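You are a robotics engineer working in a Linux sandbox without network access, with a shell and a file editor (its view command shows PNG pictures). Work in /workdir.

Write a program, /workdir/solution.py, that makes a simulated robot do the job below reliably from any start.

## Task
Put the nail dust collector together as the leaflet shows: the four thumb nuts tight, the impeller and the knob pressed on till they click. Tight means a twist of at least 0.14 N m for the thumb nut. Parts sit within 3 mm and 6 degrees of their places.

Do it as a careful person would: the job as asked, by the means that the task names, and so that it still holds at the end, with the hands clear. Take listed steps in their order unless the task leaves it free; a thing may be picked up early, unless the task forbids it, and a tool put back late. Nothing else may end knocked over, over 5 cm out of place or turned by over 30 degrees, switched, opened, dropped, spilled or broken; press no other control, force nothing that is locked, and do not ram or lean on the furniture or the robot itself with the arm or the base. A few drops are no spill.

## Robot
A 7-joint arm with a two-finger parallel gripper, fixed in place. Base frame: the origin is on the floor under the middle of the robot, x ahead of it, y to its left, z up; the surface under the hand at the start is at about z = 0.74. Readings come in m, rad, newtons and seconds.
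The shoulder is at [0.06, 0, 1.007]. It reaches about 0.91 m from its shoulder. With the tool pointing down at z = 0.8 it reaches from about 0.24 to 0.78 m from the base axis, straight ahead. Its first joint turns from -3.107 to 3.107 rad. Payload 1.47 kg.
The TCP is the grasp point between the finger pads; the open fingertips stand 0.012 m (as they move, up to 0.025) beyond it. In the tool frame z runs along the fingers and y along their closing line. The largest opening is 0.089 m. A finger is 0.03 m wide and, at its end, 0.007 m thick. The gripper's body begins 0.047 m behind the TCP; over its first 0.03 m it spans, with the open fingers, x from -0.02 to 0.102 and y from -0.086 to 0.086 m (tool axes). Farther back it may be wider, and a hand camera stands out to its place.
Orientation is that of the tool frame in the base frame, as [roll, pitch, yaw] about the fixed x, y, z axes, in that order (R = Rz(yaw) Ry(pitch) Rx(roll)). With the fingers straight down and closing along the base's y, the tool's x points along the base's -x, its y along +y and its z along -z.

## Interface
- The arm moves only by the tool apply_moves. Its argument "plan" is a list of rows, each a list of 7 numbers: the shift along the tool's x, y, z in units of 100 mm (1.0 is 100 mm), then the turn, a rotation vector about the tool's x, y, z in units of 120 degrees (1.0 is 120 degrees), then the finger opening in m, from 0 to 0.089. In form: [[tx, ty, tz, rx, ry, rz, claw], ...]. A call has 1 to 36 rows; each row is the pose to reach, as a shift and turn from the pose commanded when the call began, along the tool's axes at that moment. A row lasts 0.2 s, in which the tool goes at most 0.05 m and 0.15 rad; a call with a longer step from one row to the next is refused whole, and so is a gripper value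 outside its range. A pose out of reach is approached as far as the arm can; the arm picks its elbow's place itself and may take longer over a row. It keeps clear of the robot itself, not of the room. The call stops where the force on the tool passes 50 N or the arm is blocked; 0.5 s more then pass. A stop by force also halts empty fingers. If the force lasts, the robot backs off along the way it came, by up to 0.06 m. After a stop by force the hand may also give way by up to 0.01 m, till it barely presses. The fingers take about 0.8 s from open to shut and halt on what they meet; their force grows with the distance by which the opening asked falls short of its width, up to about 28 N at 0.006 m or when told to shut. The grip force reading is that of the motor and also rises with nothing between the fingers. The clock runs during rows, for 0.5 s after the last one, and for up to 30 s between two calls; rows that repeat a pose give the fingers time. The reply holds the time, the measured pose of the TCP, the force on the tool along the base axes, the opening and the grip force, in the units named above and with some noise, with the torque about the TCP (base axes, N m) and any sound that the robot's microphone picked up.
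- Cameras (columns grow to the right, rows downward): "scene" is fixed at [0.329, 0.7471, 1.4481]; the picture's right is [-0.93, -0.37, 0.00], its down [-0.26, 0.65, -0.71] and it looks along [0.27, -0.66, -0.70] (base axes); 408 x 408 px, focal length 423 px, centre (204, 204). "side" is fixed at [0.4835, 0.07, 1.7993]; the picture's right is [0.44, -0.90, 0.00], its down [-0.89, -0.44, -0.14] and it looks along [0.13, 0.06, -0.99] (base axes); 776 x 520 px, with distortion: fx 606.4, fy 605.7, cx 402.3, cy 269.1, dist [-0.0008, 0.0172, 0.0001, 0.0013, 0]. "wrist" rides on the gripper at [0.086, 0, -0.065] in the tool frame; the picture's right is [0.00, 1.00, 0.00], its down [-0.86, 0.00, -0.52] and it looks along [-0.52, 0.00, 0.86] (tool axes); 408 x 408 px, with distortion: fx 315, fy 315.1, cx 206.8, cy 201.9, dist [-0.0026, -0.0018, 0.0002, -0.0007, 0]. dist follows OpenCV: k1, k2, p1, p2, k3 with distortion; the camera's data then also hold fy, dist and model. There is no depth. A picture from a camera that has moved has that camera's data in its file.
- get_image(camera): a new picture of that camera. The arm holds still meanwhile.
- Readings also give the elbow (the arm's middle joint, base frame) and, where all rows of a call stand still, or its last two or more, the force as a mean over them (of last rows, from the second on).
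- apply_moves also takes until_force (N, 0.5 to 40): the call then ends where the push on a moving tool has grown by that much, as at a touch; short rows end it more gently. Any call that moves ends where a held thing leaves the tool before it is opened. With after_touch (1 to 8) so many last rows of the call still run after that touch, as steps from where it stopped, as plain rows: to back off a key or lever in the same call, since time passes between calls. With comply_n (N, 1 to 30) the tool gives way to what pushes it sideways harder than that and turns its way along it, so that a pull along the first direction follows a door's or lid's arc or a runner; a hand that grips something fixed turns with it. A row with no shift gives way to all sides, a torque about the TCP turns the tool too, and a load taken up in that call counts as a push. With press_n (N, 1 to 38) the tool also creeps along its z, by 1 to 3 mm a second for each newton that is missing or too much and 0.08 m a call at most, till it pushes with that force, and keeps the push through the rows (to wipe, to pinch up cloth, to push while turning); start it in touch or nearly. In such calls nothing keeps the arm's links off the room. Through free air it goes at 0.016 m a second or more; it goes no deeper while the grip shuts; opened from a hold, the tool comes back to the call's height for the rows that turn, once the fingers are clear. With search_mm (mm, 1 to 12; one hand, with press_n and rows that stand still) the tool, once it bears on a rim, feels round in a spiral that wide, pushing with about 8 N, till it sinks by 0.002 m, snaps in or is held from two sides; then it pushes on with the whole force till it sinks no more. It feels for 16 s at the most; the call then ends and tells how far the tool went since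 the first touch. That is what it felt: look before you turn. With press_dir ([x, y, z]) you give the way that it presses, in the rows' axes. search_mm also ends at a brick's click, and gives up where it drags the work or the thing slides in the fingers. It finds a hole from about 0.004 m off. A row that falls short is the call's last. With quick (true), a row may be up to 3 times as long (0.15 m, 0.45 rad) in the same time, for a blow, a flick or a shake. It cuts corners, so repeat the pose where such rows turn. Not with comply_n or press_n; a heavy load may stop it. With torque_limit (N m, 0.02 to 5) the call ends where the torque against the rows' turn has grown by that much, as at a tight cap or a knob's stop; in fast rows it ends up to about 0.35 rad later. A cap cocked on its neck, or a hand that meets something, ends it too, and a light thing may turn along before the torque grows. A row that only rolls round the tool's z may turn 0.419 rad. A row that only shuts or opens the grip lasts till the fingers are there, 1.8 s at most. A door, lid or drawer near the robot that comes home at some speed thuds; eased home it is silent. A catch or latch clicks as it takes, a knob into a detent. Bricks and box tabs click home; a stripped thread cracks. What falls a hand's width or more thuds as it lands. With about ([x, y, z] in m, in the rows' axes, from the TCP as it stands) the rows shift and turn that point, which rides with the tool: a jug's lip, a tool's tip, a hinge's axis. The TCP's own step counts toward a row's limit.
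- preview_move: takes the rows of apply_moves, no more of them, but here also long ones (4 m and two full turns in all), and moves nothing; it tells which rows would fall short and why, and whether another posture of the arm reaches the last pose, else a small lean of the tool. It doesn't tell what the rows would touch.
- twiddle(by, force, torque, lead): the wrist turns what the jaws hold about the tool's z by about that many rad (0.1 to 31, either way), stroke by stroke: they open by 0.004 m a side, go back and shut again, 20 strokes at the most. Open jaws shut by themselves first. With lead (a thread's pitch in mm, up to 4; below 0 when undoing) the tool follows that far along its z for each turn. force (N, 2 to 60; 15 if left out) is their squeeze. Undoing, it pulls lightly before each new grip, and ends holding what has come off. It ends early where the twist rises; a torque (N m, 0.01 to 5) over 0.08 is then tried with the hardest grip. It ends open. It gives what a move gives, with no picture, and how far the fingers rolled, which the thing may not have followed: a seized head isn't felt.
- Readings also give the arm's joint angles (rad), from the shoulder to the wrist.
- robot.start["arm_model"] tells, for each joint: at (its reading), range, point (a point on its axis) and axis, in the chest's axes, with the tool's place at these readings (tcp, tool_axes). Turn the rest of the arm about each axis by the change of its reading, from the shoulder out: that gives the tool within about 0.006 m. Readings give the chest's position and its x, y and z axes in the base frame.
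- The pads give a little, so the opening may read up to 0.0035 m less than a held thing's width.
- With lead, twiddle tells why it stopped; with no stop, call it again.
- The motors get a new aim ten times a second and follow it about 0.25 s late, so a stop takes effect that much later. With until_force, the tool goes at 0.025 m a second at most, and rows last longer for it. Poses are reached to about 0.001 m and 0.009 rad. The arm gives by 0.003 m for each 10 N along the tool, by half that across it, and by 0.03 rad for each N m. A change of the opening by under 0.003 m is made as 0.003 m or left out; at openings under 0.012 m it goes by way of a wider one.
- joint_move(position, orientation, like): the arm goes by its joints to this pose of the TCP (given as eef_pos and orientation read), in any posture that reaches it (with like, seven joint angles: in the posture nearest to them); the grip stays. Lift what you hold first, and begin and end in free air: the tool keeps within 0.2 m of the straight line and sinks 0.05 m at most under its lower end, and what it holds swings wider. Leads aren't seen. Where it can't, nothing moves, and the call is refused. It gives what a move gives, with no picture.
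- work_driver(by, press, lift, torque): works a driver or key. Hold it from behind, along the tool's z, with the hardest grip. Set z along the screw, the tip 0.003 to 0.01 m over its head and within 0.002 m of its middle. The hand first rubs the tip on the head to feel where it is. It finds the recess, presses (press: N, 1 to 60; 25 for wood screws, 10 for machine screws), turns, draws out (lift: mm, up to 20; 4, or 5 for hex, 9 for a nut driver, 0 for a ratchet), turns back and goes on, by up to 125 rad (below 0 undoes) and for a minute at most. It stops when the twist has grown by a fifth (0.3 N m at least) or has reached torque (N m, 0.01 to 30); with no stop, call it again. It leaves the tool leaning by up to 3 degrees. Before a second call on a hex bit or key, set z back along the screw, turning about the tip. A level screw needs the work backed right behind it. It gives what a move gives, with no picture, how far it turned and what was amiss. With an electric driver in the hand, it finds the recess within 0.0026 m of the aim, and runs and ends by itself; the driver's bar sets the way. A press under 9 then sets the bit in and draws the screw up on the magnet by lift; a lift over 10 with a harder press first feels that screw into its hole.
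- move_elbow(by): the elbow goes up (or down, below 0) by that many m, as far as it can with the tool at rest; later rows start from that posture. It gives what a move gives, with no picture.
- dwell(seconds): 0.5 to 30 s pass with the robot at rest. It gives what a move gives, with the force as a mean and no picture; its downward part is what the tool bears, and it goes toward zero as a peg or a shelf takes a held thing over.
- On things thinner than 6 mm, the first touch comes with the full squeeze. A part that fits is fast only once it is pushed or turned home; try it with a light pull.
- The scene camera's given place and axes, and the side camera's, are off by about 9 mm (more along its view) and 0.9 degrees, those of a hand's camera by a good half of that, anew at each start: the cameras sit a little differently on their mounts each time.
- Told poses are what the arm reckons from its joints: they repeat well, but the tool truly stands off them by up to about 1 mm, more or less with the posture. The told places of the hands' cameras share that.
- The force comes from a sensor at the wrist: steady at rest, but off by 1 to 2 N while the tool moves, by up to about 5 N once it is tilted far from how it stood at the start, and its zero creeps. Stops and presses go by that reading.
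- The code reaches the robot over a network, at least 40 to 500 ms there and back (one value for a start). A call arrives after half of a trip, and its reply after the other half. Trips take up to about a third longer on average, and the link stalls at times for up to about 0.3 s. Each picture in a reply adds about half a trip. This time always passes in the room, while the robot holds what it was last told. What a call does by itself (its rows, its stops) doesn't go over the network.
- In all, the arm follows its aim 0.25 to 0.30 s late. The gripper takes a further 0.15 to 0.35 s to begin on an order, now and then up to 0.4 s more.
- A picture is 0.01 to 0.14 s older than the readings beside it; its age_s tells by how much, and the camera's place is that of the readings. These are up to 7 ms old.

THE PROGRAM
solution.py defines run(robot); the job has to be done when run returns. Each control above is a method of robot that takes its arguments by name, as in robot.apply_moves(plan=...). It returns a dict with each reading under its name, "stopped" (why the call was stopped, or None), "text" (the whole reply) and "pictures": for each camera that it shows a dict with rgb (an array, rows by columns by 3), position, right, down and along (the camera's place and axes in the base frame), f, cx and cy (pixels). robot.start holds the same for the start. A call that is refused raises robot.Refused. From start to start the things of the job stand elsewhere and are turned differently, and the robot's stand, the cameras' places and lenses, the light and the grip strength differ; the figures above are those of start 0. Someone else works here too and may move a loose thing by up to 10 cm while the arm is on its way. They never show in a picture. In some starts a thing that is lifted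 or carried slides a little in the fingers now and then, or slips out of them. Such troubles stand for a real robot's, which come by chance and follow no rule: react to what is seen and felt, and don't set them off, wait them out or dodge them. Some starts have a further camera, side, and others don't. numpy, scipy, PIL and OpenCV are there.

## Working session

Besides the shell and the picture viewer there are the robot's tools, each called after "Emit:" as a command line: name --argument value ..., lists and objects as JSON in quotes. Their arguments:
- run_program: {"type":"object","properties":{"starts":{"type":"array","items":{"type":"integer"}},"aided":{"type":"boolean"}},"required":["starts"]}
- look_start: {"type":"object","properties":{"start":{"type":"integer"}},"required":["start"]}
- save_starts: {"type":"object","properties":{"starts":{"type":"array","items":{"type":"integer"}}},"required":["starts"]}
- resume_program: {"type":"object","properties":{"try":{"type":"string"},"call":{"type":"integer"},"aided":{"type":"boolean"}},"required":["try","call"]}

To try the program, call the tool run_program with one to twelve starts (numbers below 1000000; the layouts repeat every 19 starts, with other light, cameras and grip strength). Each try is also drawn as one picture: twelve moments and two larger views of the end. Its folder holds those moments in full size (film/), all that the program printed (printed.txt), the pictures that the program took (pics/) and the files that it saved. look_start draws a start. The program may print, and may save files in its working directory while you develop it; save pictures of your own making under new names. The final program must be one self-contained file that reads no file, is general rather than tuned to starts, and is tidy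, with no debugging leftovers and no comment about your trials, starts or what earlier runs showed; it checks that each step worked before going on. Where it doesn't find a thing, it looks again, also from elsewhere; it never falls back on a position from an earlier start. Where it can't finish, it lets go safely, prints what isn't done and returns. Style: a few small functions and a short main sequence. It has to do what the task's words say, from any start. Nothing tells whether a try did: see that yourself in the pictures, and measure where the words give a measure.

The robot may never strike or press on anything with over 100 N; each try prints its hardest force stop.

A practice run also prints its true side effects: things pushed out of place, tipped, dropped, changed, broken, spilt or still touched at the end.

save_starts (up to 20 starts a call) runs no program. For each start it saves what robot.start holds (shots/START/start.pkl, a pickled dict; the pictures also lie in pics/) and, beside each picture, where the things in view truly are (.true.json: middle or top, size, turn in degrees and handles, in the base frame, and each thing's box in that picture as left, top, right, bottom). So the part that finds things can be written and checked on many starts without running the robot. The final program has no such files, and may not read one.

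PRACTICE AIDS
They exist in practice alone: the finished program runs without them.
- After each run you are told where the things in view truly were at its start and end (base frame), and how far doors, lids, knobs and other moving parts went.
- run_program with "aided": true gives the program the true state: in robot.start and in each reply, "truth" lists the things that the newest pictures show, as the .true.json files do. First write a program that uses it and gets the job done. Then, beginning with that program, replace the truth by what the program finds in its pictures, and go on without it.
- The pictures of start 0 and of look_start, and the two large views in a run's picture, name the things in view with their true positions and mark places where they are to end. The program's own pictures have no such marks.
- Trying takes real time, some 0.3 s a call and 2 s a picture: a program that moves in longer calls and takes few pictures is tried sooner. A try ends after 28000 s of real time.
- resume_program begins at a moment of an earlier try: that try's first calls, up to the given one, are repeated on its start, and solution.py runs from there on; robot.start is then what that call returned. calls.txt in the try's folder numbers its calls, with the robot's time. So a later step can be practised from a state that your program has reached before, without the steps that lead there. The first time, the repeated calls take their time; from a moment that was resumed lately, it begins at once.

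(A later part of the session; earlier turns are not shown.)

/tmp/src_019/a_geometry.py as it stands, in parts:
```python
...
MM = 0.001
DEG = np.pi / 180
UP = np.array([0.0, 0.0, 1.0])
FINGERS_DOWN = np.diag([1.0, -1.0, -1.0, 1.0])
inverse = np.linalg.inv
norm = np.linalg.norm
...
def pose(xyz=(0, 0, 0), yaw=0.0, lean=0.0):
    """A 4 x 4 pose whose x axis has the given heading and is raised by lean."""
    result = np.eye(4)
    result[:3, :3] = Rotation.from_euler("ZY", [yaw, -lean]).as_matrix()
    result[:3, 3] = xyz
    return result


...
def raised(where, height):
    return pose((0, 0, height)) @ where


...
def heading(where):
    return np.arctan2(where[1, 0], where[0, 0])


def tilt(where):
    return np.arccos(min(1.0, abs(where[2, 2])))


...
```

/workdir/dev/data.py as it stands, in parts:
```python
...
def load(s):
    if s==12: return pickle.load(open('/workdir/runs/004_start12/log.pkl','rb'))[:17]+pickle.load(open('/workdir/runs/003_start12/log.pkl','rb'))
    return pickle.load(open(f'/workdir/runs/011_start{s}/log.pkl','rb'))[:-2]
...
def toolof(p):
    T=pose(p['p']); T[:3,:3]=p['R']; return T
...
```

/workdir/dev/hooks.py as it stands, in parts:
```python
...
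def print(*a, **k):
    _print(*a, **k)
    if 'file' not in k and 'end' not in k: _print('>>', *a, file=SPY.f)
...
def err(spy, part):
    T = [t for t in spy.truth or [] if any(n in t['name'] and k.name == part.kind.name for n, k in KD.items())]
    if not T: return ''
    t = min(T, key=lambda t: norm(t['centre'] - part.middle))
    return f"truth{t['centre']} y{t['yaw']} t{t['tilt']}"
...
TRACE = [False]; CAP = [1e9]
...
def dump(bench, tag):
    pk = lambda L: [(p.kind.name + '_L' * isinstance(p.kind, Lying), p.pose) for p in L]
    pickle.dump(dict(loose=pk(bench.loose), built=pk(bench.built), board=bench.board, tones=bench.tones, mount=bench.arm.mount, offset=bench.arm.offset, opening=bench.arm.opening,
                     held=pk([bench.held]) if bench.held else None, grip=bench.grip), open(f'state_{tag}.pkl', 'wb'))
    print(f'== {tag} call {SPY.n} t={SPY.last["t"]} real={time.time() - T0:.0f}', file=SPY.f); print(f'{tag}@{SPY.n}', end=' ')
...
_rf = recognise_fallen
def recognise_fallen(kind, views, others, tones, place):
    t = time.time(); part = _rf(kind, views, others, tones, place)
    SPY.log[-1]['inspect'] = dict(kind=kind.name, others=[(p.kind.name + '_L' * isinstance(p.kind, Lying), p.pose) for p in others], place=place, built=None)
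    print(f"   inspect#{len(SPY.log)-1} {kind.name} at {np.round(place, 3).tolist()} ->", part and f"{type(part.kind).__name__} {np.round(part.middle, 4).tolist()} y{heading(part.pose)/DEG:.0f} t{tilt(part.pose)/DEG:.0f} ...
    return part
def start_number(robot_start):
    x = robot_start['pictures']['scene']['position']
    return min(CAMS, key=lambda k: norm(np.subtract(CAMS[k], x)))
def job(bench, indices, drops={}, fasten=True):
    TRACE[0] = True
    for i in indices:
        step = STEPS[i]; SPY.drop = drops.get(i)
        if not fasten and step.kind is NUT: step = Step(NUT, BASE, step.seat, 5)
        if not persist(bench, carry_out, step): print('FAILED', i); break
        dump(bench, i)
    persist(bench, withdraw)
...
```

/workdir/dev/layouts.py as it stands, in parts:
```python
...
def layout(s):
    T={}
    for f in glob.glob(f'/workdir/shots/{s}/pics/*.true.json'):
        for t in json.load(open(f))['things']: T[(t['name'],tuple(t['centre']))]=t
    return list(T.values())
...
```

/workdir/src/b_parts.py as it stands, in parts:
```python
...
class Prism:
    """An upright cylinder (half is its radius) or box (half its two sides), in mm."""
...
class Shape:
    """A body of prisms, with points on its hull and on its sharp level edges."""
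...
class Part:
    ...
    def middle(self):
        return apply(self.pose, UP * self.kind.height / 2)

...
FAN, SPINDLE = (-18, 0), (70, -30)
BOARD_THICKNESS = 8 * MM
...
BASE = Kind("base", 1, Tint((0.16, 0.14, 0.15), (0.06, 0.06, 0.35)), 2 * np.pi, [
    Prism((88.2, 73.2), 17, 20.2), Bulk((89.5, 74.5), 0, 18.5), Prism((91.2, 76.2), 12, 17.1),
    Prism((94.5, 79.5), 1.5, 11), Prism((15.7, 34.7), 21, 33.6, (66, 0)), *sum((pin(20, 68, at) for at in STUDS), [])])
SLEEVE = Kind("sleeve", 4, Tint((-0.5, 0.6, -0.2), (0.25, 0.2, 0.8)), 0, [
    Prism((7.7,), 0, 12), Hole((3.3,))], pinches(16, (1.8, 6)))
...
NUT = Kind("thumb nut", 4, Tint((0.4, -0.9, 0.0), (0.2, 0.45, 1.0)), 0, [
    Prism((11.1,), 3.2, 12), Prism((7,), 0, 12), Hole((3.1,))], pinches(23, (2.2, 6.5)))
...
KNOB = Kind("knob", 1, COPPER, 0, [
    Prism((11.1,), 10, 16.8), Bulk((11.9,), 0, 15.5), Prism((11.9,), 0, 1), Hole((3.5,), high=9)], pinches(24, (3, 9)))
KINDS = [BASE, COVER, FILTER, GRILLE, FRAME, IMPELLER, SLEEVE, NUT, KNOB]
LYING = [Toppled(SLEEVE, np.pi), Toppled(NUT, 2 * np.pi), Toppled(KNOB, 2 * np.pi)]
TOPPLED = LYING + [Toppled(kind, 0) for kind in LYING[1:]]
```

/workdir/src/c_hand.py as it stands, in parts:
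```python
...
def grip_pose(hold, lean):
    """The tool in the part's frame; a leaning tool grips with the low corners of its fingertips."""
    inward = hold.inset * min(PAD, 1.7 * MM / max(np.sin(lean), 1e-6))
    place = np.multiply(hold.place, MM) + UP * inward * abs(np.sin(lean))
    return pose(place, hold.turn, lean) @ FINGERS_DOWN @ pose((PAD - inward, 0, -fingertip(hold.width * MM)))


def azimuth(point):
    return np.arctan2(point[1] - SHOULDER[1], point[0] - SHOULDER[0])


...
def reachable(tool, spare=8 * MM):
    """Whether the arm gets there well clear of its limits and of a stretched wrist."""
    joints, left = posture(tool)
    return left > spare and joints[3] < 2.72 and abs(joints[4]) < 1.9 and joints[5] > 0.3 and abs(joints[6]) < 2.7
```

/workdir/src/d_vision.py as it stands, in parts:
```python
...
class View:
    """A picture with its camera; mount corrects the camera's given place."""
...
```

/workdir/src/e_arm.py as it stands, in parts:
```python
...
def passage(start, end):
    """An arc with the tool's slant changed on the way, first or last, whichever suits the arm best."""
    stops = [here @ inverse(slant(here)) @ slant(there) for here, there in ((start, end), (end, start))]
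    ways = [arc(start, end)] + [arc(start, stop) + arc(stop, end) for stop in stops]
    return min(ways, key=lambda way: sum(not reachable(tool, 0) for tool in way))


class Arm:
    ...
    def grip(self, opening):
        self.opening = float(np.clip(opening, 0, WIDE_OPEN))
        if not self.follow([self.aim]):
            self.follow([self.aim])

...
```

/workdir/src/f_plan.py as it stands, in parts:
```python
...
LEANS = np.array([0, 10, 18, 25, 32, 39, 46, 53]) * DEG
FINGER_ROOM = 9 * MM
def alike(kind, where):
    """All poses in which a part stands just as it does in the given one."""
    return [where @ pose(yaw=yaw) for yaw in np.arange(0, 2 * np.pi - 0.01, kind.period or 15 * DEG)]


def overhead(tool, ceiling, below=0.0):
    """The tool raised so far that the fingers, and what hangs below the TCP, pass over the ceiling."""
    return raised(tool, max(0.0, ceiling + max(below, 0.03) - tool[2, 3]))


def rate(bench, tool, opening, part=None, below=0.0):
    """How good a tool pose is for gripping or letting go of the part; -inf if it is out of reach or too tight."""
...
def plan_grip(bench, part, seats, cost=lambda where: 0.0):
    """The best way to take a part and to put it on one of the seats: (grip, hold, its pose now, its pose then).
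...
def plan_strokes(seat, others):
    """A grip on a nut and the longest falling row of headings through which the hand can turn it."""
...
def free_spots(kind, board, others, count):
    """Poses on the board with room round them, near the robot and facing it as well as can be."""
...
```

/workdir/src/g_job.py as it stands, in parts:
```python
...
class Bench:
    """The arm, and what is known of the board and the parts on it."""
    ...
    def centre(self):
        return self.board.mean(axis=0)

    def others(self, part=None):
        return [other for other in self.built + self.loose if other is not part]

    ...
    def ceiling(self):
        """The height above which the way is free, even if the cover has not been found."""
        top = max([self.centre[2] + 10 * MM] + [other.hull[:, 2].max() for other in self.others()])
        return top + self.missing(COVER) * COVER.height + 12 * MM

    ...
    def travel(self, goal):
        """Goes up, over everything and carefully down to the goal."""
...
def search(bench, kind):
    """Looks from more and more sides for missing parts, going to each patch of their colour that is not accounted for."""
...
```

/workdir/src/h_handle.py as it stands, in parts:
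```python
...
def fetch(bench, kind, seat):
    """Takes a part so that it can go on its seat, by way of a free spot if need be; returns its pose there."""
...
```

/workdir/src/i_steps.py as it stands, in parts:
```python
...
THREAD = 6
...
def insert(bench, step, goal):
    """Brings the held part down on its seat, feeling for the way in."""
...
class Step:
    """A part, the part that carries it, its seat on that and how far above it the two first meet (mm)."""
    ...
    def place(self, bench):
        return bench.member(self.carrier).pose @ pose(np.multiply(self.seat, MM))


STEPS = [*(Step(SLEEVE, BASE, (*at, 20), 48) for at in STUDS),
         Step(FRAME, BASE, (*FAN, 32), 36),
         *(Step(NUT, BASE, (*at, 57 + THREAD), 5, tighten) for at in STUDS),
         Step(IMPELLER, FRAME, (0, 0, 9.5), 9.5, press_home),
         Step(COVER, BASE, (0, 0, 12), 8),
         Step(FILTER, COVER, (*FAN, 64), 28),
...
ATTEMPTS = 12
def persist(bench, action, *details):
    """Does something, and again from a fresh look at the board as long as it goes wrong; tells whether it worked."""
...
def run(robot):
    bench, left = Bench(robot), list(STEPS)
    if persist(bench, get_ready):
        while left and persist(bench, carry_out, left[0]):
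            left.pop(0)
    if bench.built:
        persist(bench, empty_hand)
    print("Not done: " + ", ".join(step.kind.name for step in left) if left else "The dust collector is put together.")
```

```bash
cd /workdir && cat dev/hooks.py dev/m7.py dev/build.sh dev/lg.sh dev/ed.py; cat dev/data.py; cat dev/t_plan.py; ls runs | tail -30
```

```text
# ================================================================ DEV HOOKS
import pickle, time, traceback, os
_print = print
def print(*a, **k):
    _print(*a, **k)
    if 'file' not in k and 'end' not in k: _print('>>', *a, file=SPY.f)
class Spy:
    def __init__(s, r): s.r = r; s.start = r.start; s.Refused = r.Refused; s.n = 0; s.log = []; s.last = r.start; s.truth = None; s.verbose = False; s.drop = None; s.f = open('calls.log', 'w')
    def __getattr__(s, name):
        def call(**kw):
            if time.time() - T0 > CAP[0]: raise RuntimeError('time cap')
            if name == 'apply_moves' and s.drop is not None and len(kw['plan']) > 8 and kw['plan'][0][6] == 0 and 'until_force' not in kw:
                rows = [list(r) for r in kw['plan']]; k = max(3, int(len(rows) * s.drop)); s.drop = None
                rows = (rows + [rows[-1]] * 4)[:k + 4]; rows = [r[:6] + [0.0 if i < k - 1 else min(.089, s.last['gripper_width'] + .02)] for i, r in enumerate(rows)]
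                s.r.apply_moves(plan=rows); o = dict(s.r.apply_moves(plan=[[0] * 7])); o['stopped'] = 'DEV DROP'; s.n += 2
            else: o = getattr(s.r, name)(**kw); s.n += 1
            if name == 'get_image':
                p = dict(o['pictures'][kw['camera']]); p['p'] = np.array(s.last['eef_pos']); p['R'] = Rotation.from_euler('xyz', s.last['orientation']).as_matrix()
                p['o'] = {'gripper_width': s.last['gripper_width']}; p['truth'] = s.truth = o.get('truth'); p['name'] = f"c{s.n}"; s.log.append(p)
                print(s.n, 'PIC', len(s.log) - 1, file=s.f)
            elif name != 'preview_move':
                s.last = o
                extra = [l[:150] for l in o['text'].split('\n') if l.split(':')[0] not in ('t','eef_pos','orientation','wrist_force','torque','gripper_width','grip_force','joint angles','elbow','chest position','chest axes',"joints allow a turn about the tool's z of",'truth')]
                k = {a: (np.round(b, 3).tolist() if a != 'plan' else len(b)) for a, b in kw.items()}
                extra = [e for e in extra if not e.startswith('stops so far')]
                line = f"{s.n} {name[:5]} {k} t={o['t']} p={o['eef_pos']} o={o['orientation']} F={o['wrist_force']} T={o['torque']} w={o['gripper_width']} q={o['joint angles']} " + ' / '.join(extra)
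                print(line, file=s.f); s.f.flush()
                if s.verbose: print(line)
            return o
        return call
KD = dict(base=BASE,sleeve=SLEEVE,frame=FRAME,nut=NUT,impeller=IMPELLER,cover=COVER,filter=FILTER,grille=GRILLE,knob=KNOB)
def err(spy, part):
    T = [t for t in spy.truth or [] if any(n in t['name'] and k.name == part.kind.name for n, k in KD.items())]
    if not T: return ''
    t = min(T, key=lambda t: norm(t['centre'] - part.middle))
    return f"truth{t['centre']} y{t['yaw']} t{t['tilt']}"
_fit = fit
TRACE = [False]; CAP = [1e9]
def fit(part, views, others, spread, axes=np.eye(4)):
    p0 = part.pose; m0 = part.middle; s = _fit(part, views, others, spread, axes)
    if TRACE[0] and len(views) == 1:
        d = Rotation.from_matrix(part.pose[:3, :3] @ p0[:3, :3].T).as_rotvec() @ axes[:3, :3]
        print(f"   fit#{len(SPY.log)-1} {part.kind.name[:5]} {s:.2f} d={np.round((part.middle - m0) @ axes[:3,:3] * 1000, 1).tolist()} r={np.round(d / DEG, 1).tolist()} at={np.round(part.middle, 4).tolist()}", err(SPY, part), file=SPY.f)
        SPY.log[-1].setdefault('fits', []).append((part.kind.name + '_L' * isinstance(part.kind, Lying), part.pose))
    return s
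def dump(bench, tag):
    pk = lambda L: [(p.kind.name + '_L' * isinstance(p.kind, Lying), p.pose) for p in L]
    pickle.dump(dict(loose=pk(bench.loose), built=pk(bench.built), board=bench.board, tones=bench.tones, mount=bench.arm.mount, offset=bench.arm.offset, opening=bench.arm.opening,
                     held=pk([bench.held]) if bench.held else None, grip=bench.grip), open(f'state_{tag}.pkl', 'wb'))
    print(f'== {tag} call {SPY.n} t={SPY.last["t"]} real={time.time() - T0:.0f}', file=SPY.f); print(f'{tag}@{SPY.n}', end=' ')
def restore(bench, d):
    N = {k.name: k for k in KINDS} | {k.name + '_L': k for k in LYING.values()}; up = lambda L: [Part(N[n], np.array(T)) for n, T in L]
    bench.loose, bench.built, bench.board, bench.tones, bench.arm.mount, bench.arm.opening = up(d['loose']), up(d['built']), d['board'], d['tones'], d['mount'], d['opening']
    a = bench.arm; a.offset = d.get('offset', np.eye(4)); a.tool = a.aim = a.tool @ a.offset
    bench.held = None if d['held'] is None else up(d['held'])[0]; bench.grip = d['grip']
def begin(robot):
    global SPY, T0
    T0 = time.time(); SPY = Spy(robot)
    if 'eef_pos' not in robot.start: SPY.start = SPY.last = robot.dwell(seconds=.5)
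    return Bench(SPY)
def run(robot):
    bench = begin(robot)
    try: dev_main(bench)
    except Exception: print(traceback.format_exc(limit=-2))
    finally: pickle.dump(SPY.log, open('log.pkl', 'wb')); print('end call', SPY.n, 'real', round(time.time() - T0)); SPY.f.flush()
_rf = recognise_fallen
def recognise_fallen(kind, views, others, tones, place):
    t = time.time(); part = _rf(kind, views, others, tones, place)
    SPY.log[-1]['inspect'] = dict(kind=kind.name, others=[(p.kind.name + '_L' * isinstance(p.kind, Lying), p.pose) for p in others], place=place, built=None)
    print(f"   inspect#{len(SPY.log)-1} {kind.name} at {np.round(place, 3).tolist()} ->", part and f"{type(part.kind).__name__} {np.round(part.middle, 4).tolist()} y{heading(part.pose)/DEG:.0f} t{tilt(part.pose)/DEG:.0f} {err(SPY, part)}", f"{time.time()-t:.0f}s", file=SPY.f)
    return part
def start_number(robot_start):
    x = robot_start['pictures']['scene']['position']
    return min(CAMS, key=lambda k: norm(np.subtract(CAMS[k], x)))
def job(bench, indices, drops={}, fasten=True):
    TRACE[0] = True
    for i in indices:
        step = STEPS[i]; SPY.drop = drops.get(i)
        if not fasten and step.kind is NUT: step = Step(NUT, BASE, step.seat, 5)
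        if not persist(bench, carry_out, step): print('FAILED', i); break
        dump(bench, i)
    persist(bench, withdraw)
CAMS = {0: [0.329, 0.7471, 1.4481], 1: [0.2181, 0.9525, 1.5139], 2: [0.1914, 1.0943, 1.7837], 3: [0.4076, 0.8862, 1.5431], 4: [-0.0121, 1.0458, 1.6195], 5: [0.3657, 0.8901, 1.5228], 6: [0.2043, -0.2298, 1.6051], 7: [0.0253, 1.0095, 1.537], 8: [0.1985, -0.2571, 1.61], 9: [0.1983, 0.8672, 1.4169], 10: [0.2258, -0.2643, 1.6253], 11: [0.0432, 0.7953, 1.5334], 12: [0.2521, 0.5616, 1.6273], 13: [0.3698, 0.8471, 1.3403], 14: [0.0473, 1.1346, 1.6129], 15: [0.2097, 0.6755, 1.5146], 16: [0.2399, 0.9246, 1.7764], 17: [0.384, 0.2319, 1.7834], 18: [0.0529, 0.9498, 1.3986]}
def dev_main(bench):
    global ATTEMPTS
    n = start_number(SPY.start); ATTEMPTS = 4
    persist(bench, get_ready); dump(bench, 'r')
    if n in (12, 2, 9, 0, 10, 14):
        CAP[0] = 8000; job(bench, range(14))
    else:
        CAP[0] = 5000; rng = np.random.default_rng(n)
        job(bench, range(10), {i: float(rng.choice([0.55, 0.7, 0.85, 1.0])) for i in (0, 1, 2, 3, 4, 5, 6, 9)}, False)
#!/bin/bash
# build.sh            -> final solution.py
# build.sh MAIN [STATE.pkl] -> dev build with hooks (STATE embedded)
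cd /workdir
if [ -z "$1" ]; then cat src/*.py > solution.py; else
cat src/*.py dev/hooks.py $1 > solution.py
if [ -n "$2" ]; then python -c "print('STATE = pickle.loads(%r)' % open('$2','rb').read())" >> solution.py; fi
fi
python -m py_compile solution.py && wc -l solution.py
#!/bin/bash
# lg.sh RUN FROM TO : compact call log
awk -v a=$2 -v b=$3 '/^[0-9]/{n=$1} n>=a && n<=b' runs/$1/calls.log | sed -E "s/ q=\[[^]]*\]//; s/apply \{'plan': /A/; s/, 'until_force': / uf/; s/mean force.*\]//; s/stopped in row/STOP/; s/; the commanded.*//; s/stops so far[^/]*//; s/: the force on the tool changed.*//; s/ T=\[[^]]*\]//; s/, /,/g; s/\}//" | cut -c1-${4:-170}
def sub(path, old, new, count=1):
    s=open(path).read()
    assert s.count(old)>=1, (path, old[:60])
    assert count!=1 or s.count(old)==1, (path, 'multi', old[:60])
    open(path,'w').write(s.replace(old,new))
def between(path, a, b, new):
    s=open(path).read(); i=s.index(a); j=s.index(b,i) if b else len(s)
    open(path,'w').write(s[:i]+new+s[j:])
A,B,C,D,E,F,G,H,I=['/workdir/src/'+n+'.py' for n in 'a_geometry b_parts c_hand d_vision e_arm f_plan g_job h_handle i_steps'.split()]
import pickle,sys,numpy as np,cv2,glob
exec(''.join(open(f).read() for f in sorted(glob.glob('/workdir/src/*.py'))),globals())
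KD=dict(base=BASE,sleeve=SLEEVE,frame=FRAME,nut=NUT,impeller=IMPELLER,cover=COVER,filter=FILTER,grille=GRILLE,knob=KNOB)
def load(s):
    if s==12: return pickle.load(open('/workdir/runs/004_start12/log.pkl','rb'))[:17]+pickle.load(open('/workdir/runs/003_start12/log.pkl','rb'))
    return pickle.load(open(f'/workdir/runs/011_start{s}/log.pkl','rb'))[:-2]
def tpart(t):
    for n,k in KD.items():
        if n in t['name']:
            c=t['centre']; return Part(k,pose((c[0],c[1],t['foot_top_z'][0]),t['yaw']*DEG))
def tparts(L):
    T={}
    for p in L:
        for t in p.get('truth') or []: T[(t['name'],tuple(t['centre']))]=t
    return [p for p in map(tpart,T.values()) if p]
def toolof(p):
    T=pose(p['p']); T[:3,:3]=p['R']; return T
def mkview(p,mount=np.eye(4)):
    v=View(p,mount,toolof(p),p['o'].get('gripper_width',.089)); v.rgb=p['rgb']; return v
def overlay(v,parts,scale=3,allparts=None,crop=None,gain=1.3):
    im=cv2.resize(np.clip(v.rgb[...,::-1]*gain*(0.6+0.4*v.clear[...,None]),0,255).astype(np.uint8),None,fx=scale,fy=scale,interpolation=cv2.INTER_CUBIC)
    allp=[]
    for q in parts:
        P=apply(q.pose,q.kind.edges); s=v.sees(P,allparts or parts); uv=(v.project(P[s])+.5)*scale-.5; allp.append(uv)
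        for u in uv: cv2.circle(im,(int(round(u[0]*16)),int(round(u[1]*16))),14,(0,255,255) if q.kind is not NUT else (255,0,255),-1,cv2.LINE_AA,4)
    if crop:
        uv=np.vstack(allp); c=(uv.min(0)+uv.max(0))/2 if len(uv) else np.array([200,200])*scale
        im=cv2.getRectSubPix(im,(crop,crop),(round(c[0])+.5,round(c[1])+.5))
    return np.ascontiguousarray(im[::-1,::-1])
def grid(ims,cols,out='/workdir/v/a.png'):
    ims=list(ims)
    while len(ims)%cols: ims.append(ims[0]*0)
    cv2.imwrite(out,np.vstack([np.hstack(ims[i:i+cols]) for i in range(0,len(ims),cols)]))
import sys,time; sys.path.insert(0,'/workdir/dev')
from data import *
from layouts import layout
def world(s):
    L=layout(s); P=[p for p in map(tpart,L) if p]
    if not any(p.kind is BASE for p in P):
        b={0:(.718,.122-.0),2:(.768,.302)}.get(s)
        import re,json
        P.append(Part(BASE,pose((*BASES[s],.748),-np.pi/2)))
    return P
BASES={0:(.718,.102),2:(.768,.302),3:(.718,.202),5:(.718,.202),6:(.718,.152),7:(.668,.152),10:(.668,.102),13:(.718,.152),17:(.718,.152),18:(.618,.302)}
SE=[(SLEEVE,(*at,20)) for at in STUDS]+[(FRAME,(*FAN,32))]+[(NUT,(*at,57)) for at in STUDS]+[(IMPELLER,(*FAN,40.5)),(COVER,(0,0,12)),(FILTER,(*FAN,76)),(GRILLE,(*FAN,96)),(KNOB,(*SPINDLE,105))]
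for s in map(int,sys.argv[1:]):
    P=world(s); base=[p for p in P if p.kind is BASE][0]; loose=[p for p in P if p is not base]; out=f'{s}: '; t=time.time()
    for k,pl in SE:
        seat=base.pose@pose(np.multiply(pl,MM)); c=[p for p in loose if p.kind is k]
        if not c: out+=' none'; continue
        p=max(c,key=lambda p:norm((p.middle-SHOULDER)[:2])); others=[o for o in P if o is not p]
        ceil=max(o.hull[:,2].max() for o in others)+.012
        r=plan_grip(p,[seat],others,ceil)
        if r is None: out+=f' {k.name[:3]}:FAIL'
        else:
            g,h,a,b=r; rel=lambda T:wrap(heading(T)-azimuth(T[:3,3]))/DEG
            w=min(posture(T)[0][5] for T in arc(overhead(a@g,ceil,g[2,3]),overhead(b@g,ceil,g[2,3])))
            out+=f' {k.name[:3]}:{tilt(g)/DEG:.0f}'+(f'/h{k.holds.index(h)}' if len(k.holds)>1 else '')+(f'!{w:.2f}' if w<.3 else '')
        p.pose=seat; loose.remove(p)
    print(out,round(time.time()-t))
012_start2
013_start2
014_start2
015_start2
016_start2
017_start0
017_start10
017_start12
017_start14
017_start2
017_start3
017_start5
017_start9
018_start10
018_start12
018_start2
018_start3
018_start5
018_start9
019_start0
019_start1
019_start10
019_start12
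019_start14
019_start2
019_start3
019_start4
019_start6
019_start7
019_start9
```

```bash
cd /workdir && cat dev/t_insp.py dev/fits.py dev/crop.py dev/layouts.py && python - <<'E'
exec(open('/workdir/dev/ed.py').read())
P='/workdir/dev/hooks.py'
s=open(P).read()
s=s.replace("part.kind.name + '_L' * isinstance(part.kind, Lying)","kname(part.kind)").replace("p.kind.name + '_L' * isinstance(p.kind, Lying)","kname(p.kind)")
s=s.replace("def err(spy, part):","def kname(k): return k.name + ('_L' if k in LYING else '_I' if k in TOPPLED else '')\ndef err(spy, part):")
s=s.replace("N = {k.name: k for k in KINDS} | {k.name + '_L': k for k in LYING.values()}","N = {kname(k): k for k in KINDS + TOPPLED}")
s=s.replace("    a = bench.arm; a.offset","    bench.slab = Part(Shape([Prism(tuple(np.ptp(bench.board, axis=0)[:2] / (2 * MM) + 4), -BOARD_THICKNESS / MM, 0)]), pose(bench.centre))\n    a = bench.arm; a.offset")
s=s.replace("def recognise_fallen(kind, views, others, tones, place):\n    t = time.time(); part = _rf(kind, views, others, tones, place)","def recognise_fallen(kind, views, others, board, tones, guess):\n    t = time.time(); part = _rf(kind, views, others, board, tones, guess); place = guess[:3, 3]")
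s=s.replace("place=place, built=None)","place=place, guess=guess)")
s=s.replace('f"{type(part.kind).__name__} ','f"{kname(part.kind)} ')
s=s.replace("persist(bench, withdraw)","persist(bench, empty_hand)")
open(P,'w').write(s)
E
grep -n "Lying\|withdraw" dev/*.py | head
```

```text
import sys,time; sys.path.insert(0,'/workdir/dev')
from data import *
import data
N={k.name:k for k in KINDS}|{k.name+'_L':k for k in LYING}|{k.name+'_I':k for k in TOPPLED[3:]}
def nm(k): return k.name+('_L' if k in LYING else '_I' if k in TOPPLED else '')
_fit=data.fit; log=[]
def spy(part,views,others,spread,axes=np.eye(4)):
    s=_fit(part,views,others,spread,axes); log.append((s,nm(part.kind),spread[3],part)); return s
data.fit=spy
for run in sys.argv[1:]:
    run,*only=run.split(':')
    L=pickle.load(open(f'/workdir/runs/{run}/log.pkl','rb')); d=pickle.load(open(f'/workdir/runs/{run}/state_r.pkl','rb'))
    for i,p in enumerate(L):
        if 'inspect' not in p or only and str(i) not in only: continue
        q=p['inspect']; kind=N[q['kind']]
        if kind in (COVER,FILTER,GRILLE,FRAME) and not only: continue
        vs=[View(x,d['mount'],toolof(x)@d['offset'],x['o']['gripper_width']) for x in L[i-1:i+1]]
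        others=[Part(N[n],T) for n,T in q['others']]; log.clear(); t=time.time()
        guess=q['guess'] if 'guess' in q else pose(q['place']); level=d['board'][0,2]
        part=data.recognise_fallen(kind,vs,others,d['board'],d['tones'],guess)
        T=[t for x in L[i-1:i+1] for t in x['truth'] or [] if any(n in t['name'] and k is kind for n,k in KD.items()) and all(norm(o.middle-t['centre'])>.005 for o in others if o.kind.upright is kind)]
        T=min(T,key=lambda t:norm(t['centre'][:2]-guess[:2,3])) if T else None
        best={}
        for s,n,g,pp in log:
            if rests(pp,others,d['board']): best[n[-2:] if '_' in n else 'U',g]=max(best.get((n[-2:] if '_' in n else 'U',g),0),s)
        ok = (part is None and (T is None or norm(T['centre'][:2]-guess[:2,3])>.07)) or (part and T and norm(part.middle-T['centre'])<.003 and (abs({'_L':90,'_I':180}.get(nm(part.kind)[-2:],0)-T['tilt'])<20 or kind is SLEEVE and T['tilt']==180 and part.kind is SLEEVE))
        print('ok ' if ok else 'BAD',run[4:],i,part and (nm(part.kind),(part.middle*1000).round().astype(int).tolist(),f'y{heading(part.pose)/DEG:.0f} t{tilt(part.pose)/DEG:.0f}'),T and (T['centre'],T['yaw'],T['tilt']),' '.join(f'{k[0][-1]}{k[1]}:{v*100:.0f}' for k,v in sorted(best.items())),f'{time.time()-t:.0f}s',flush=True)
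import sys; sys.path.insert(0,'/workdir/dev')
from data import *
run=sys.argv[1]; L=pickle.load(open(run+'/log.pkl','rb')); N={k.name:k for k in KINDS}
st=sorted(glob.glob(run+'/state_*.pkl')) or [sys.argv[5]]
M=pickle.load(open(st[0],'rb'))['mount']
sc=float(sys.argv[4]) if len(sys.argv)>4 else 1.8
ims=[]
for i in eval(sys.argv[2]):
    F=L[i].get('fits',[]); F=[f for j,f in enumerate(F) if not any(g[0]==f[0] for g in F[j+1:])]
    im=overlay(mkview(L[i],M),[Part(N[n],T) for n,T in F],sc); cv2.putText(im,f"{i} {L[i]['name']}",(3,im.shape[0]-5),0,.5,(0,255,255)); ims.append(im)
grid(ims,int(sys.argv[3]))
import sys; sys.path.insert(0,'/workdir/dev')
from data import *
N={k.name:k for k in KINDS}|{k.name+'_L':k for k in LYING.values()}
ims=[]
size=int(sys.argv[1]); cols=int(sys.argv[2])
cache={}
for a in sys.argv[3:]:
    run,i,j=a.split(':')
    if run not in cache: cache[run]=(pickle.load(open(f'/workdir/runs/{run}/log.pkl','rb')),pickle.load(open(f'/workdir/runs/{run}/state_r.pkl','rb')))
    L,d=cache[run]
    p=L[int(i)]; v=View(p,d['mount'],toolof(p)@d['offset'],p['o']['gripper_width'])
    if j.isdigit(): n,T=p['fits'][int(j)]; c=Part(N[n],T).middle
    else: c=np.array(eval(j))
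    uv=v.project(c)
    im=cv2.getRectSubPix(p['rgb'],(size,size),tuple(map(float,uv.round())))
    im=cv2.resize(im[::-1,::-1,::-1],(400,400),interpolation=cv2.INTER_CUBIC); im=np.clip(im*1.3,0,255).astype(np.uint8)
    cv2.putText(im,a[4:],(4,14),0,0.45,(255,255,255))
    ims.append(im)
grid(ims,cols)
import json,glob,numpy as np
def layout(s):
    T={}
    for f in glob.glob(f'/workdir/shots/{s}/pics/*.true.json'):
        for t in json.load(open(f))['things']: T[(t['name'],tuple(t['centre']))]=t
    return list(T.values())
if __name__=='__main__':
    for s in range(19):
        L=layout(s); out=f'{s:2d} '
        for n in ('base','cover','frame','filter','grille','impeller','knob'):
            t=[t for t in L if n in t['name']]
            if t: t=t[0]; c=t['centre']; out+=f"{n[:3]}({c[0]:.2f},{c[1]:.2f} r{np.hypot(c[0]-.06,c[1]):.2f} {t['yaw']:.0f}) " if n not in('impeller','knob') else f"{n[:3]} r{np.hypot(c[0]-.06,c[1]):.2f} "
            else: out+=n[:3]+'? '
        print(out)
```

```bash
cd /workdir && sed -i "s/N={k.name:k for k in KINDS}|{k.name+'_L':k for k in LYING.values()}/N=NAMES/" dev/crop.py && sed -i "s/N={k.name:k for k in KINDS}/N=NAMES/" dev/fits.py && cat >> dev/data.py <<'E'
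def kname(k): return k.name + ('_L' if k in LYING else '_I' if k in TOPPLED else '')
NAMES={kname(k):k for k in KINDS+TOPPLED}
class FakeArm: snags=[]
def fakebench(built,loose,board):
    b=Bench.__new__(Bench); b.arm=FakeArm(); b.built=built; b.loose=loose; b.held=b.grip=None; b.board=np.array(board)
    b.slab=Part(Shape([Prism(tuple(np.ptp(b.board, axis=0)[:2] / (2 * MM) + 4), -BOARD_THICKNESS / MM, 0)]), pose(b.centre)); return b
E
python - <<'E'
import pickle,glob,json
for f in sorted(glob.glob('/workdir/runs/019*/state_r.pkl')):
    d=pickle.load(open(f,'rb')); print(f[14:26],d['board'].round(3).tolist(), [ (n,T[:2,3].round(3).tolist()) for n,T in d['built']])
import sys; sys.path.insert(0,'/workdir/dev')
from layouts import layout
for s in range(19): print(s,[(t['name'][:10],t['centre'],t.get('size')) for t in layout(s) if 'board' in t['name'] or 'mat' in t['name']], len(layout(s)))
E
```

```text
019_start0/s [[0.483, -0.242, 0.747], [0.818, 0.443, 0.747]] [('base', [0.716, 0.103])]
019_start1/s [[0.38, -0.042, 0.747], [0.71, 0.648, 0.747]] [('base', [0.616, 0.304])]
019_start10/ [[0.43, -0.237, 0.748], [0.77, 0.448, 0.748]] [('base', [0.668, 0.103])]
019_start12/ [[0.39, -0.242, 0.748], [0.72, 0.448, 0.748]] [('base', [0.618, 0.104])]
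019_start14/ [[0.483, -0.147, 0.75], [0.818, 0.548, 0.75]] [('base', [0.719, 0.203])]
019_start2/s [[0.545, -0.052, 0.748], [0.875, 0.638, 0.748]] [('base', [0.769, 0.303])]
019_start3/s [[0.495, -0.145, 0.748], [0.82, 0.545, 0.748]] [('base', [0.718, 0.203])]
019_start4/s [[0.426, -0.197, 0.748], [0.768, 0.488, 0.748]] [('base', [0.669, 0.151])]
019_start6/s [[0.485, -0.2, 0.747], [0.82, 0.464, 0.747]] [('base', [0.717, 0.152])]
019_start7/s [[0.44, -0.205, 0.747], [0.779, 0.5, 0.747]] [('base', [0.667, 0.152])]
019_start9/s [[0.483, -0.092, 0.748], [0.818, 0.598, 0.748]] [('base', [0.717, 0.251])]
0 [] 14
1 [('collector ', [0.553, 0.302, 0.744], [0.7, 0.335, 0.008])] 16
2 [] 14
3 [('collector ', [0.653, 0.202, 0.744], [0.7, 0.335, 0.008])] 15
4 [('collector ', [0.603, 0.152, 0.744], [0.7, 0.335, 0.008])] 16
5 [] 14
6 [] 14
7 [] 14
8 [('collector ', [0.553, 0.202, 0.744], [0.7, 0.335, 0.008])] 16
9 [('collector ', [0.653, 0.252, 0.744], [0.7, 0.335, 0.008])] 16
10 [] 14
11 [('collector ', [0.553, 0.252, 0.744], [0.7, 0.335, 0.008])] 16
12 [('collector ', [0.553, 0.102, 0.744], [0.7, 0.335, 0.008])] 16
13 [('collector ', [0.653, 0.152, 0.744], [0.7, 0.335, 0.008])] 15
14 [('collector ', [0.653, 0.202, 0.744], [0.7, 0.335, 0.008])] 16
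15 [('collector ', [0.653, 0.152, 0.744], [0.7, 0.335, 0.008])] 16
16 [('collector ', [0.653, 0.102, 0.744], [0.7, 0.335, 0.008])] 16
17 [] 14
18 [] 14
```

```bash
cd /workdir && cat > dev/t_plan.py <<'E'
import sys,time; sys.path.insert(0,'/workdir/dev')
from data import *
from layouts import layout
BASES={0:(.718,.102),2:(.768,.302),3:(.718,.202),5:(.718,.202),6:(.718,.152),7:(.668,.152),10:(.668,.102),13:(.718,.152),17:(.718,.152),18:(.618,.302)}
def world(s):
    L=layout(s); P=[p for p in map(tpart,[t for t in L if 'size' not in t or t['size'][0]<.6]) if p]
    if not any(p.kind is BASE for p in P): P.append(Part(BASE,pose((*BASES[s],.748),-np.pi/2)))
    base=[p for p in P if p.kind is BASE][0]; c=base.pose[:3,3]-(.065,0,0); c[2]=.748
    return fakebench([base],[p for p in P if p is not base],[c-(.165,.345,0),c+(.165,.345,0)])
if __name__=='__main__':
  for s in map(int,sys.argv[1:]):
    b=world(s); out=f'{s}: '; t=time.time()
    for st in STEPS:
        k=st.kind; seat=st.place(b); c=sorted([p for p in b.loose if p.kind is k],key=lambda p:norm(p.middle-seat[:3,3]))
        if not c: out+=' none'; b.built.append(Part(k,seat)); continue
        for p in c:
            r=plan_grip(b,p,[seat])
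            if r: break
        if r is None: out+=f' {k.name[:3]}:FAIL'
        else:
            g,h,a,bb=r
            w=sum(not reachable(T,0) for T in passage(overhead(a@g,b.ceiling(),g[2,3]),overhead(bb@g,b.ceiling(),g[2,3])))
            out+=f' {k.name[:3]}:{tilt(g)/DEG:.0f}'+(f'/h{k.holds.index(h)}' if k.holds.index(h) else '')+(f'!{w}' if w else '')
        p.pose=seat; b.loose.remove(p)
        if k is NUT:
            p.pose=raised(seat,-THREAD*MM)
            try: g,f,l=plan_strokes(p.pose,b.others()); out+=f'[{tilt(g)/DEG:.0f},{(f-l)/DEG:.0f}]'
            except Trouble: out+='[FAIL]'
        b.built.append(p)
    print(out,round(time.time()-t),flush=True)
E
(timeout 550 python dev/t_plan.py 0 1 2 3 4 5 6 7 8 9 > /tmp/p1.txt 2>&1 &) ; timeout 550 python dev/t_plan.py 10 11 12 13 14 15 16 17 18 > /tmp/p2.txt 2>&1; sleep 15; cat /tmp/p1.txt /tmp/p2.txt
```

```text
0:  sle:10 sle:0 sle:0 sle:0 fan:0/h3 thu:10[10,150] thu:0[0,150] thu:0[0,150] thu:0[0,150] imp:0 cov:10 fil:0 gri:0 kno:0 8
1:  sle:0 sle:0 sle:0 sle:0 fan:10/h4 thu:10[0,150] thu:0[0,150] thu:0[0,150] thu:0[0,150] imp:0 cov:32/h1 fil:0 gri:0 kno:0 7
2:  sle:32 sle:10 sle:25 sle:18 fan:32 thu:32[39,70] thu:10[10,150] thu:25[32,90] thu:18[32,130] imp:18 cov:FAIL fil:25 gri:25 kno:10 11
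3:  sle:10 sle:0 sle:10 sle:0 fan:10/h2 thu:18[25,130] thu:0[0,150] thu:10[10,150] thu:0[0,150] imp:10 cov:FAIL fil:0 gri:0 kno:0 6
4:  sle:0 sle:0 sle:0 sle:0 fan:0 thu:0[0,150] thu:0[0,150] thu:0[0,150] thu:0[0,150] imp:0 cov:0/h7 fil:0 gri:0 kno:0 6
5:  sle:18 sle:0 sle:10 sle:0 fan:10/h2 thu:18[25,130] thu:0[0,150] thu:10[10,150] thu:0[0,150] imp:0 cov:FAIL fil:0 gri:0 kno:0 7
6:  sle:10 sle:0 sle:10 sle:0 fan:0 thu:18[25,150] thu:0[0,150] thu:10[0,150] thu:0[0,150] imp:0 cov:FAIL fil:10 gri:0 kno:0 7
7:  sle:0 sle:0 sle:0 sle:0 fan:0/h3 thu:0[0,150] thu:0[0,150] thu:0[0,150] thu:0[0,150] imp:0 cov:0/h7 fil:0 gri:0 kno:0 7
8:  sle:0 sle:0 sle:0 sle:0 fan:0/h5 thu:0[0,150] thu:0[0,150] thu:0[0,150] thu:0[0,150] imp:0 cov:0 fil:0 gri:0 kno:0 6
9:  sle:18 sle:0 sle:10 sle:0 fan:18/h1 thu:18[32,120] thu:0[0,150] thu:10[18,140] thu:0[0,150] imp:10 cov:FAIL fil:10 gri:10 kno:0 6
10:  sle:0 sle:0 sle:0 sle:0 fan:0/h3 thu:0[0,150] thu:0[0,150] thu:0[0,150] thu:0[0,150] imp:0 cov:0 fil:0 gri:0 kno:0 7
11:  sle:0 sle:0 sle:0 sle:0 fan:10/h5 thu:0[0,150] thu:0[0,150] thu:0[0,150] thu:0[0,150] imp:0 cov:10/h6 fil:0 gri:0 kno:0 7
12:  sle:0 sle:0 sle:0 sle:0 fan:0/h3 thu:0[0,150] thu:0[0,150] thu:0[0,150] thu:0[0,150] imp:0 cov:0 fil:0 gri:0 kno:0 7
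13:  sle:10 sle:0 sle:10 sle:0 fan:0/h2 thu:10[25,150] thu:0[0,150] thu:10[0,150] thu:0[0,150] imp:0 cov:10/h7 fil:0 gri:0 kno:0 6
14:  sle:10 sle:0 sle:10 sle:0 fan:0/h2 thu:10[25,130] thu:0[0,150] thu:10[10,150] thu:0[0,150] imp:0 cov:FAIL fil:0 gri:0 kno:0 6
15:  sle:10 sle:0 sle:10 sle:0 fan:0/h1 thu:10[25,150] thu:0[0,150] thu:10[0,150] thu:0[0,150] imp:0 cov:18/h3 fil:0 gri:0 kno:0 6
16:  sle:10 sle:0 sle:0 sle:0 fan:0/h1 thu:10[10,150] thu:0[0,150] thu:0[0,150] thu:0[0,150] imp:0 cov:0/h7 fil:0 gri:0 kno:0 6
17:  sle:10 sle:0 sle:10 sle:0 fan:0/h1 thu:10[25,150] thu:0[0,150] thu:10[0,150] thu:0[0,150] imp:0 cov:10/h7 fil:0 gri:0 kno:0 6
18:  sle:0 sle:0 sle:0 sle:0 fan:18/h3 thu:0[0,150] thu:0[0,150] thu:0[0,150] thu:0[0,150] imp:0 cov:18 fil:0 gri:0 kno:0 7
```

```bash
cd /workdir && cat > dev/t_fetch.py <<'E'
import sys,time; sys.path.insert(0,'/workdir/dev')
import data
from data import *
from t_plan import world
LOG=[]
def pick_up(b,part,grip,hold):
    b.loose.remove(part); b.held,b.grip=part,grip; LOG.append(f'pick {kname(part.kind)} h{part.kind.handles.index(hold) if hold in part.kind.handles else "t"} lean{tilt(grip)/DEG:.0f} at{part.pose[:2,3].round(3).tolist()} y{heading(part.pose)/DEG:.0f} rate{rate(b,part.pose@grip,hold.width*MM+FINGER_ROOM):.1f}')
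def set_down(b,spot):
    k=b.held.kind; b.held=None
    if tilt(spot)>.1: k=k.before; spot=pose((*spot[:2,3],b.centre[2]),heading(spot))
    b.loose.append(Part(k,spot)); LOG.append(f'put {spot[:2,3].round(3).tolist()} y{heading(spot)/DEG:.0f}')
class A:
    snags=[]; aim=np.eye(4)
    def feel(s,f,leg): s.shift=leg[0]
def let_go(b):
    p=b.held; b.held=None; p.pose=b.arm.shift@p.pose; LOG.append(f'drag {p.pose[:2,3].round(3).tolist()}'); return p
data.pick_up,data.set_down,data.let_go=pick_up,set_down,let_go
def try_fetch(b,st):
    LOG.clear(); b.arm=A(); t=time.time()
    try: data.fetch(b,st.kind,st.place(b)); LOG.append('OK')
    except Trouble as e: LOG.append(f'TROUBLE {e}')
    return ' | '.join(LOG)+f' {time.time()-t:.0f}s'
if __name__=='__main__':
  for s in map(int,sys.argv[1:]):
    b=world(s)
    for st in STEPS[:10]:
        p=next(p for p in b.loose if p.kind is st.kind); b.loose.remove(p); p.pose=st.place(b); b.built.append(p)
    print(s,try_fetch(b,STEPS[10]),flush=True)
E
timeout 550 python dev/t_fetch.py 2 3 5 6 9 14 1
```

```text
2 pick cover h8 lean46 at[0.778, 0.537] y-90 rate11.1 | drag [0.692, 0.511] | pick cover h0 lean25 at[0.692, 0.511] y-90 rate11.5 | OK 3s
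3 pick cover h6 lean39 at[0.743, 0.523] y180 rate10.3 | put [0.613, 0.432] y-90 | pick cover h0 lean0 at[0.613, 0.432] y-90 rate11.6 | OK 2s
5 pick cover h2 lean18 at[0.72, 0.42] y79 rate11.5 | put [0.613, 0.407] y0 | pick cover h3 lean0 at[0.613, 0.407] y0 rate11.6 | OK 3s
6 pick cover h4 lean39 at[0.709, 0.424] y92 rate10.6 | put [0.613, 0.357] y-150 | pick cover h0 lean0 at[0.613, 0.357] y-150 rate11.2 | OK 3s
9 pick cover h2 lean39 at[0.746, 0.49] y83 rate11.3 | put [0.613, 0.457] y0 | pick cover h3 lean0 at[0.613, 0.457] y0 rate11.6 | OK 2s
14 pick cover h5 lean32 at[0.74, 0.508] y98 rate10.8 | put [0.588, 0.457] y180 | pick cover h0 lean0 at[0.588, 0.457] y180 rate10.9 | OK 2s
1 pick cover h1 lean32 at[0.626, 0.62] y-7 rate11.4 | OK 0s
```

```bash
cd /workdir && cat > /tmp/tw.py <<'E'
import sys,time; sys.path.insert(0,'/workdir/dev')
import data
from data import *
from t_fetch import try_fetch
for a in sys.argv[1:]:
    run,i=a.split(':'); i=int(i)
    L=pickle.load(open(f'/workdir/runs/{run}/log.pkl','rb')); d=pickle.load(open(f'/workdir/runs/{run}/state_r.pkl','rb'))
    idx=[j for j,p in enumerate(L) if 'inspect' in p]
    if i<0: print(run,[(j,L[j]['inspect']['kind'][:3]) for j in idx]); continue
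    q=L[i]['inspect']; kind=NAMES[q['kind']]
    vs=[View(x,d['mount'],toolof(x)@d['offset'],x['o']['gripper_width']) for x in L[i-1:i+1]]
    others=[Part(NAMES[n],T) for n,T in q['others']]
    part=recognise_fallen(kind,vs,others,d['board'],d['tones'],q['guess'] if 'guess' in q else pose(q['place']))
    if not part: print(a,'none'); continue
    base=[p for p in others if p.kind is BASE]
    b=fakebench(base,[p for p in others if p.kind is not BASE and not (p.kind is kind and p.pose[2,3]<.755)]+[part],d['board'])
    print(a,kname(part.kind),part.middle.round(3),f't{tilt(part.pose)/DEG:.0f}',try_fetch(b,[s for s in STEPS if s.kind is kind][3 if kind.count>1 else 0] if kind is not KNOB else Step(KNOB,BASE,(*SPINDLE,106),9)),flush=True)
E
timeout 550 python /tmp/tw.py 019_start6:46 019_start4:75 019_start10:-1 019_start3:-1
```

```text
019_start6:46 sleeve_L [0.671 0.112 0.776] t0 TROUBLE the sleeve is out of reach 1s
019_start4:75 thumb nut_L [0.665 0.117 0.779] t0 TROUBLE the thumb nut is out of reach 1s
019_start10 [(18, 'sle'), (64, 'thu'), (75, 'cov'), (81, 'cov'), (93, 'fil'), (107, 'kno'), (109, 'kno'), (111, 'kno'), (116, 'kno'), (122, 'kno'), (128, 'kno')]
019_start3 [(11, 'cov'), (17, 'sle'), (29, 'sle'), (40, 'sle'), (46, 'sle'), (52, 'sle'), (64, 'sle'), (74, 'fan'), (84, 'thu'), (86, 'thu'), (88, 'thu'), (94, 'thu'), (96, 'thu'), (98, 'thu')]
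```

```bash
cd /workdir && cat > /tmp/tw2.py <<'E'
import sys,time; sys.path.insert(0,'/workdir/dev')
import data
from data import *
for a in sys.argv[1:]:
    run,i=a.split(':'); i=int(i)
    L=pickle.load(open(f'/workdir/runs/{run}/log.pkl','rb')); d=pickle.load(open(f'/workdir/runs/{run}/state_r.pkl','rb'))
    q=L[i]['inspect']; kind=NAMES[q['kind']]
    vs=[View(x,d['mount'],toolof(x)@d['offset'],x['o']['gripper_width']) for x in L[i-1:i+1]]
    others=[Part(NAMES[n],T) for n,T in q['others']]
    part=recognise_fallen(kind,vs,others,d['board'],d['tones'],q['guess'] if 'guess' in q else pose(q['place']))
    base=[p for p in others if p.kind is BASE]
    b=fakebench(base,[p for p in others if p.kind is not BASE]+[part],d['board'])
    loc=inverse(base[0].pose)@part.pose
    print(a,kname(part.kind),(loc[:3,3]*1000).round(1),heading(loc)/DEG,[ (kname(o.kind),((inverse(base[0].pose)@o.pose)[:3,3]*1000).round().tolist()) for o in others if norm(o.middle-part.middle)<.06])
    for h in part.kind.holds:
        r=[max(rate(b,w@grip_pose(h,l),h.width*MM+FINGER_ROOM,part) for w in alike(part.kind,part.pose)) for l in LEANS]
        if max(r)>-99: print(np.round(h.place,1),round(h.turn/DEG),h.inset,np.round(r,1))
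    print('spots',len(free_spots(part.kind,b.board,b.others(part),3)))
E
timeout 550 python /tmp/tw2.py 019_start6:46 019_start4:75 019_start10:109 019_start3:86
```

```text
019_start6:46 sleeve_L [ 40.2 -46.7  21.4] -139.0494054822833 [('sleeve', [23.0, -40.0, 20.0])]
spots 18
019_start4:75 thumb nut_L [35.2 -5.7 21.3] -12.42077986364645 [('base', [0.0, -0.0, 0.0]), ('sleeve', [24.0, -42.0, 21.0]), ('sleeve', [23.0, 40.0, 21.0]), ('fan frame', [-18.0, -0.0, 32.0])]
spots 36Traceback (most recent call last):
  File "/tmp/tw2.py", line 13, in <module>
    loc=inverse(base[0].pose)@part.pose
                              ^^^^^^^^^
AttributeError: 'NoneType' object has no attribute 'pose'
```

```bash
cd /workdir && cat > dev/m8.py <<'E'
def toss(bench, kind, lean):
    search(bench, kind)
    fetch(bench, kind, pose(bench.centre))
    print('fetched', kind.name, file=SPY.f)
    spot = min(free_spots(kind, bench.board, bench.others(), 200), key=lambda s: norm(s[:3, 3] - bench.centre - (0.01, 0.1, 0)))
    bench.travel(pose(spot[:3, 3] + 0.09 * UP, azimuth(spot[:3, 3]) + 70 * DEG, lean * DEG) @ FINGERS_DOWN)
    bench.held = None; bench.arm.grip(0.05)
def dev_main(bench):
    global ATTEMPTS
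    n = start_number(SPY.start); ATTEMPTS = 4
    persist(bench, get_ready); dump(bench, 'r')
    if n not in (1, 4, 7):
        CAP[0] = 8000; job(bench, range(14))
    else:
        CAP[0] = 3600; rng = np.random.default_rng(n); TRACE[0] = True
        for i in range(15):
            persist(bench, toss, [NUT, KNOB, SLEEVE][i % 3], rng.uniform(25, 50)); dump(bench, f't{i}')
E
dev/build.sh dev/m8.py
```

```text
1430 solution.py
```

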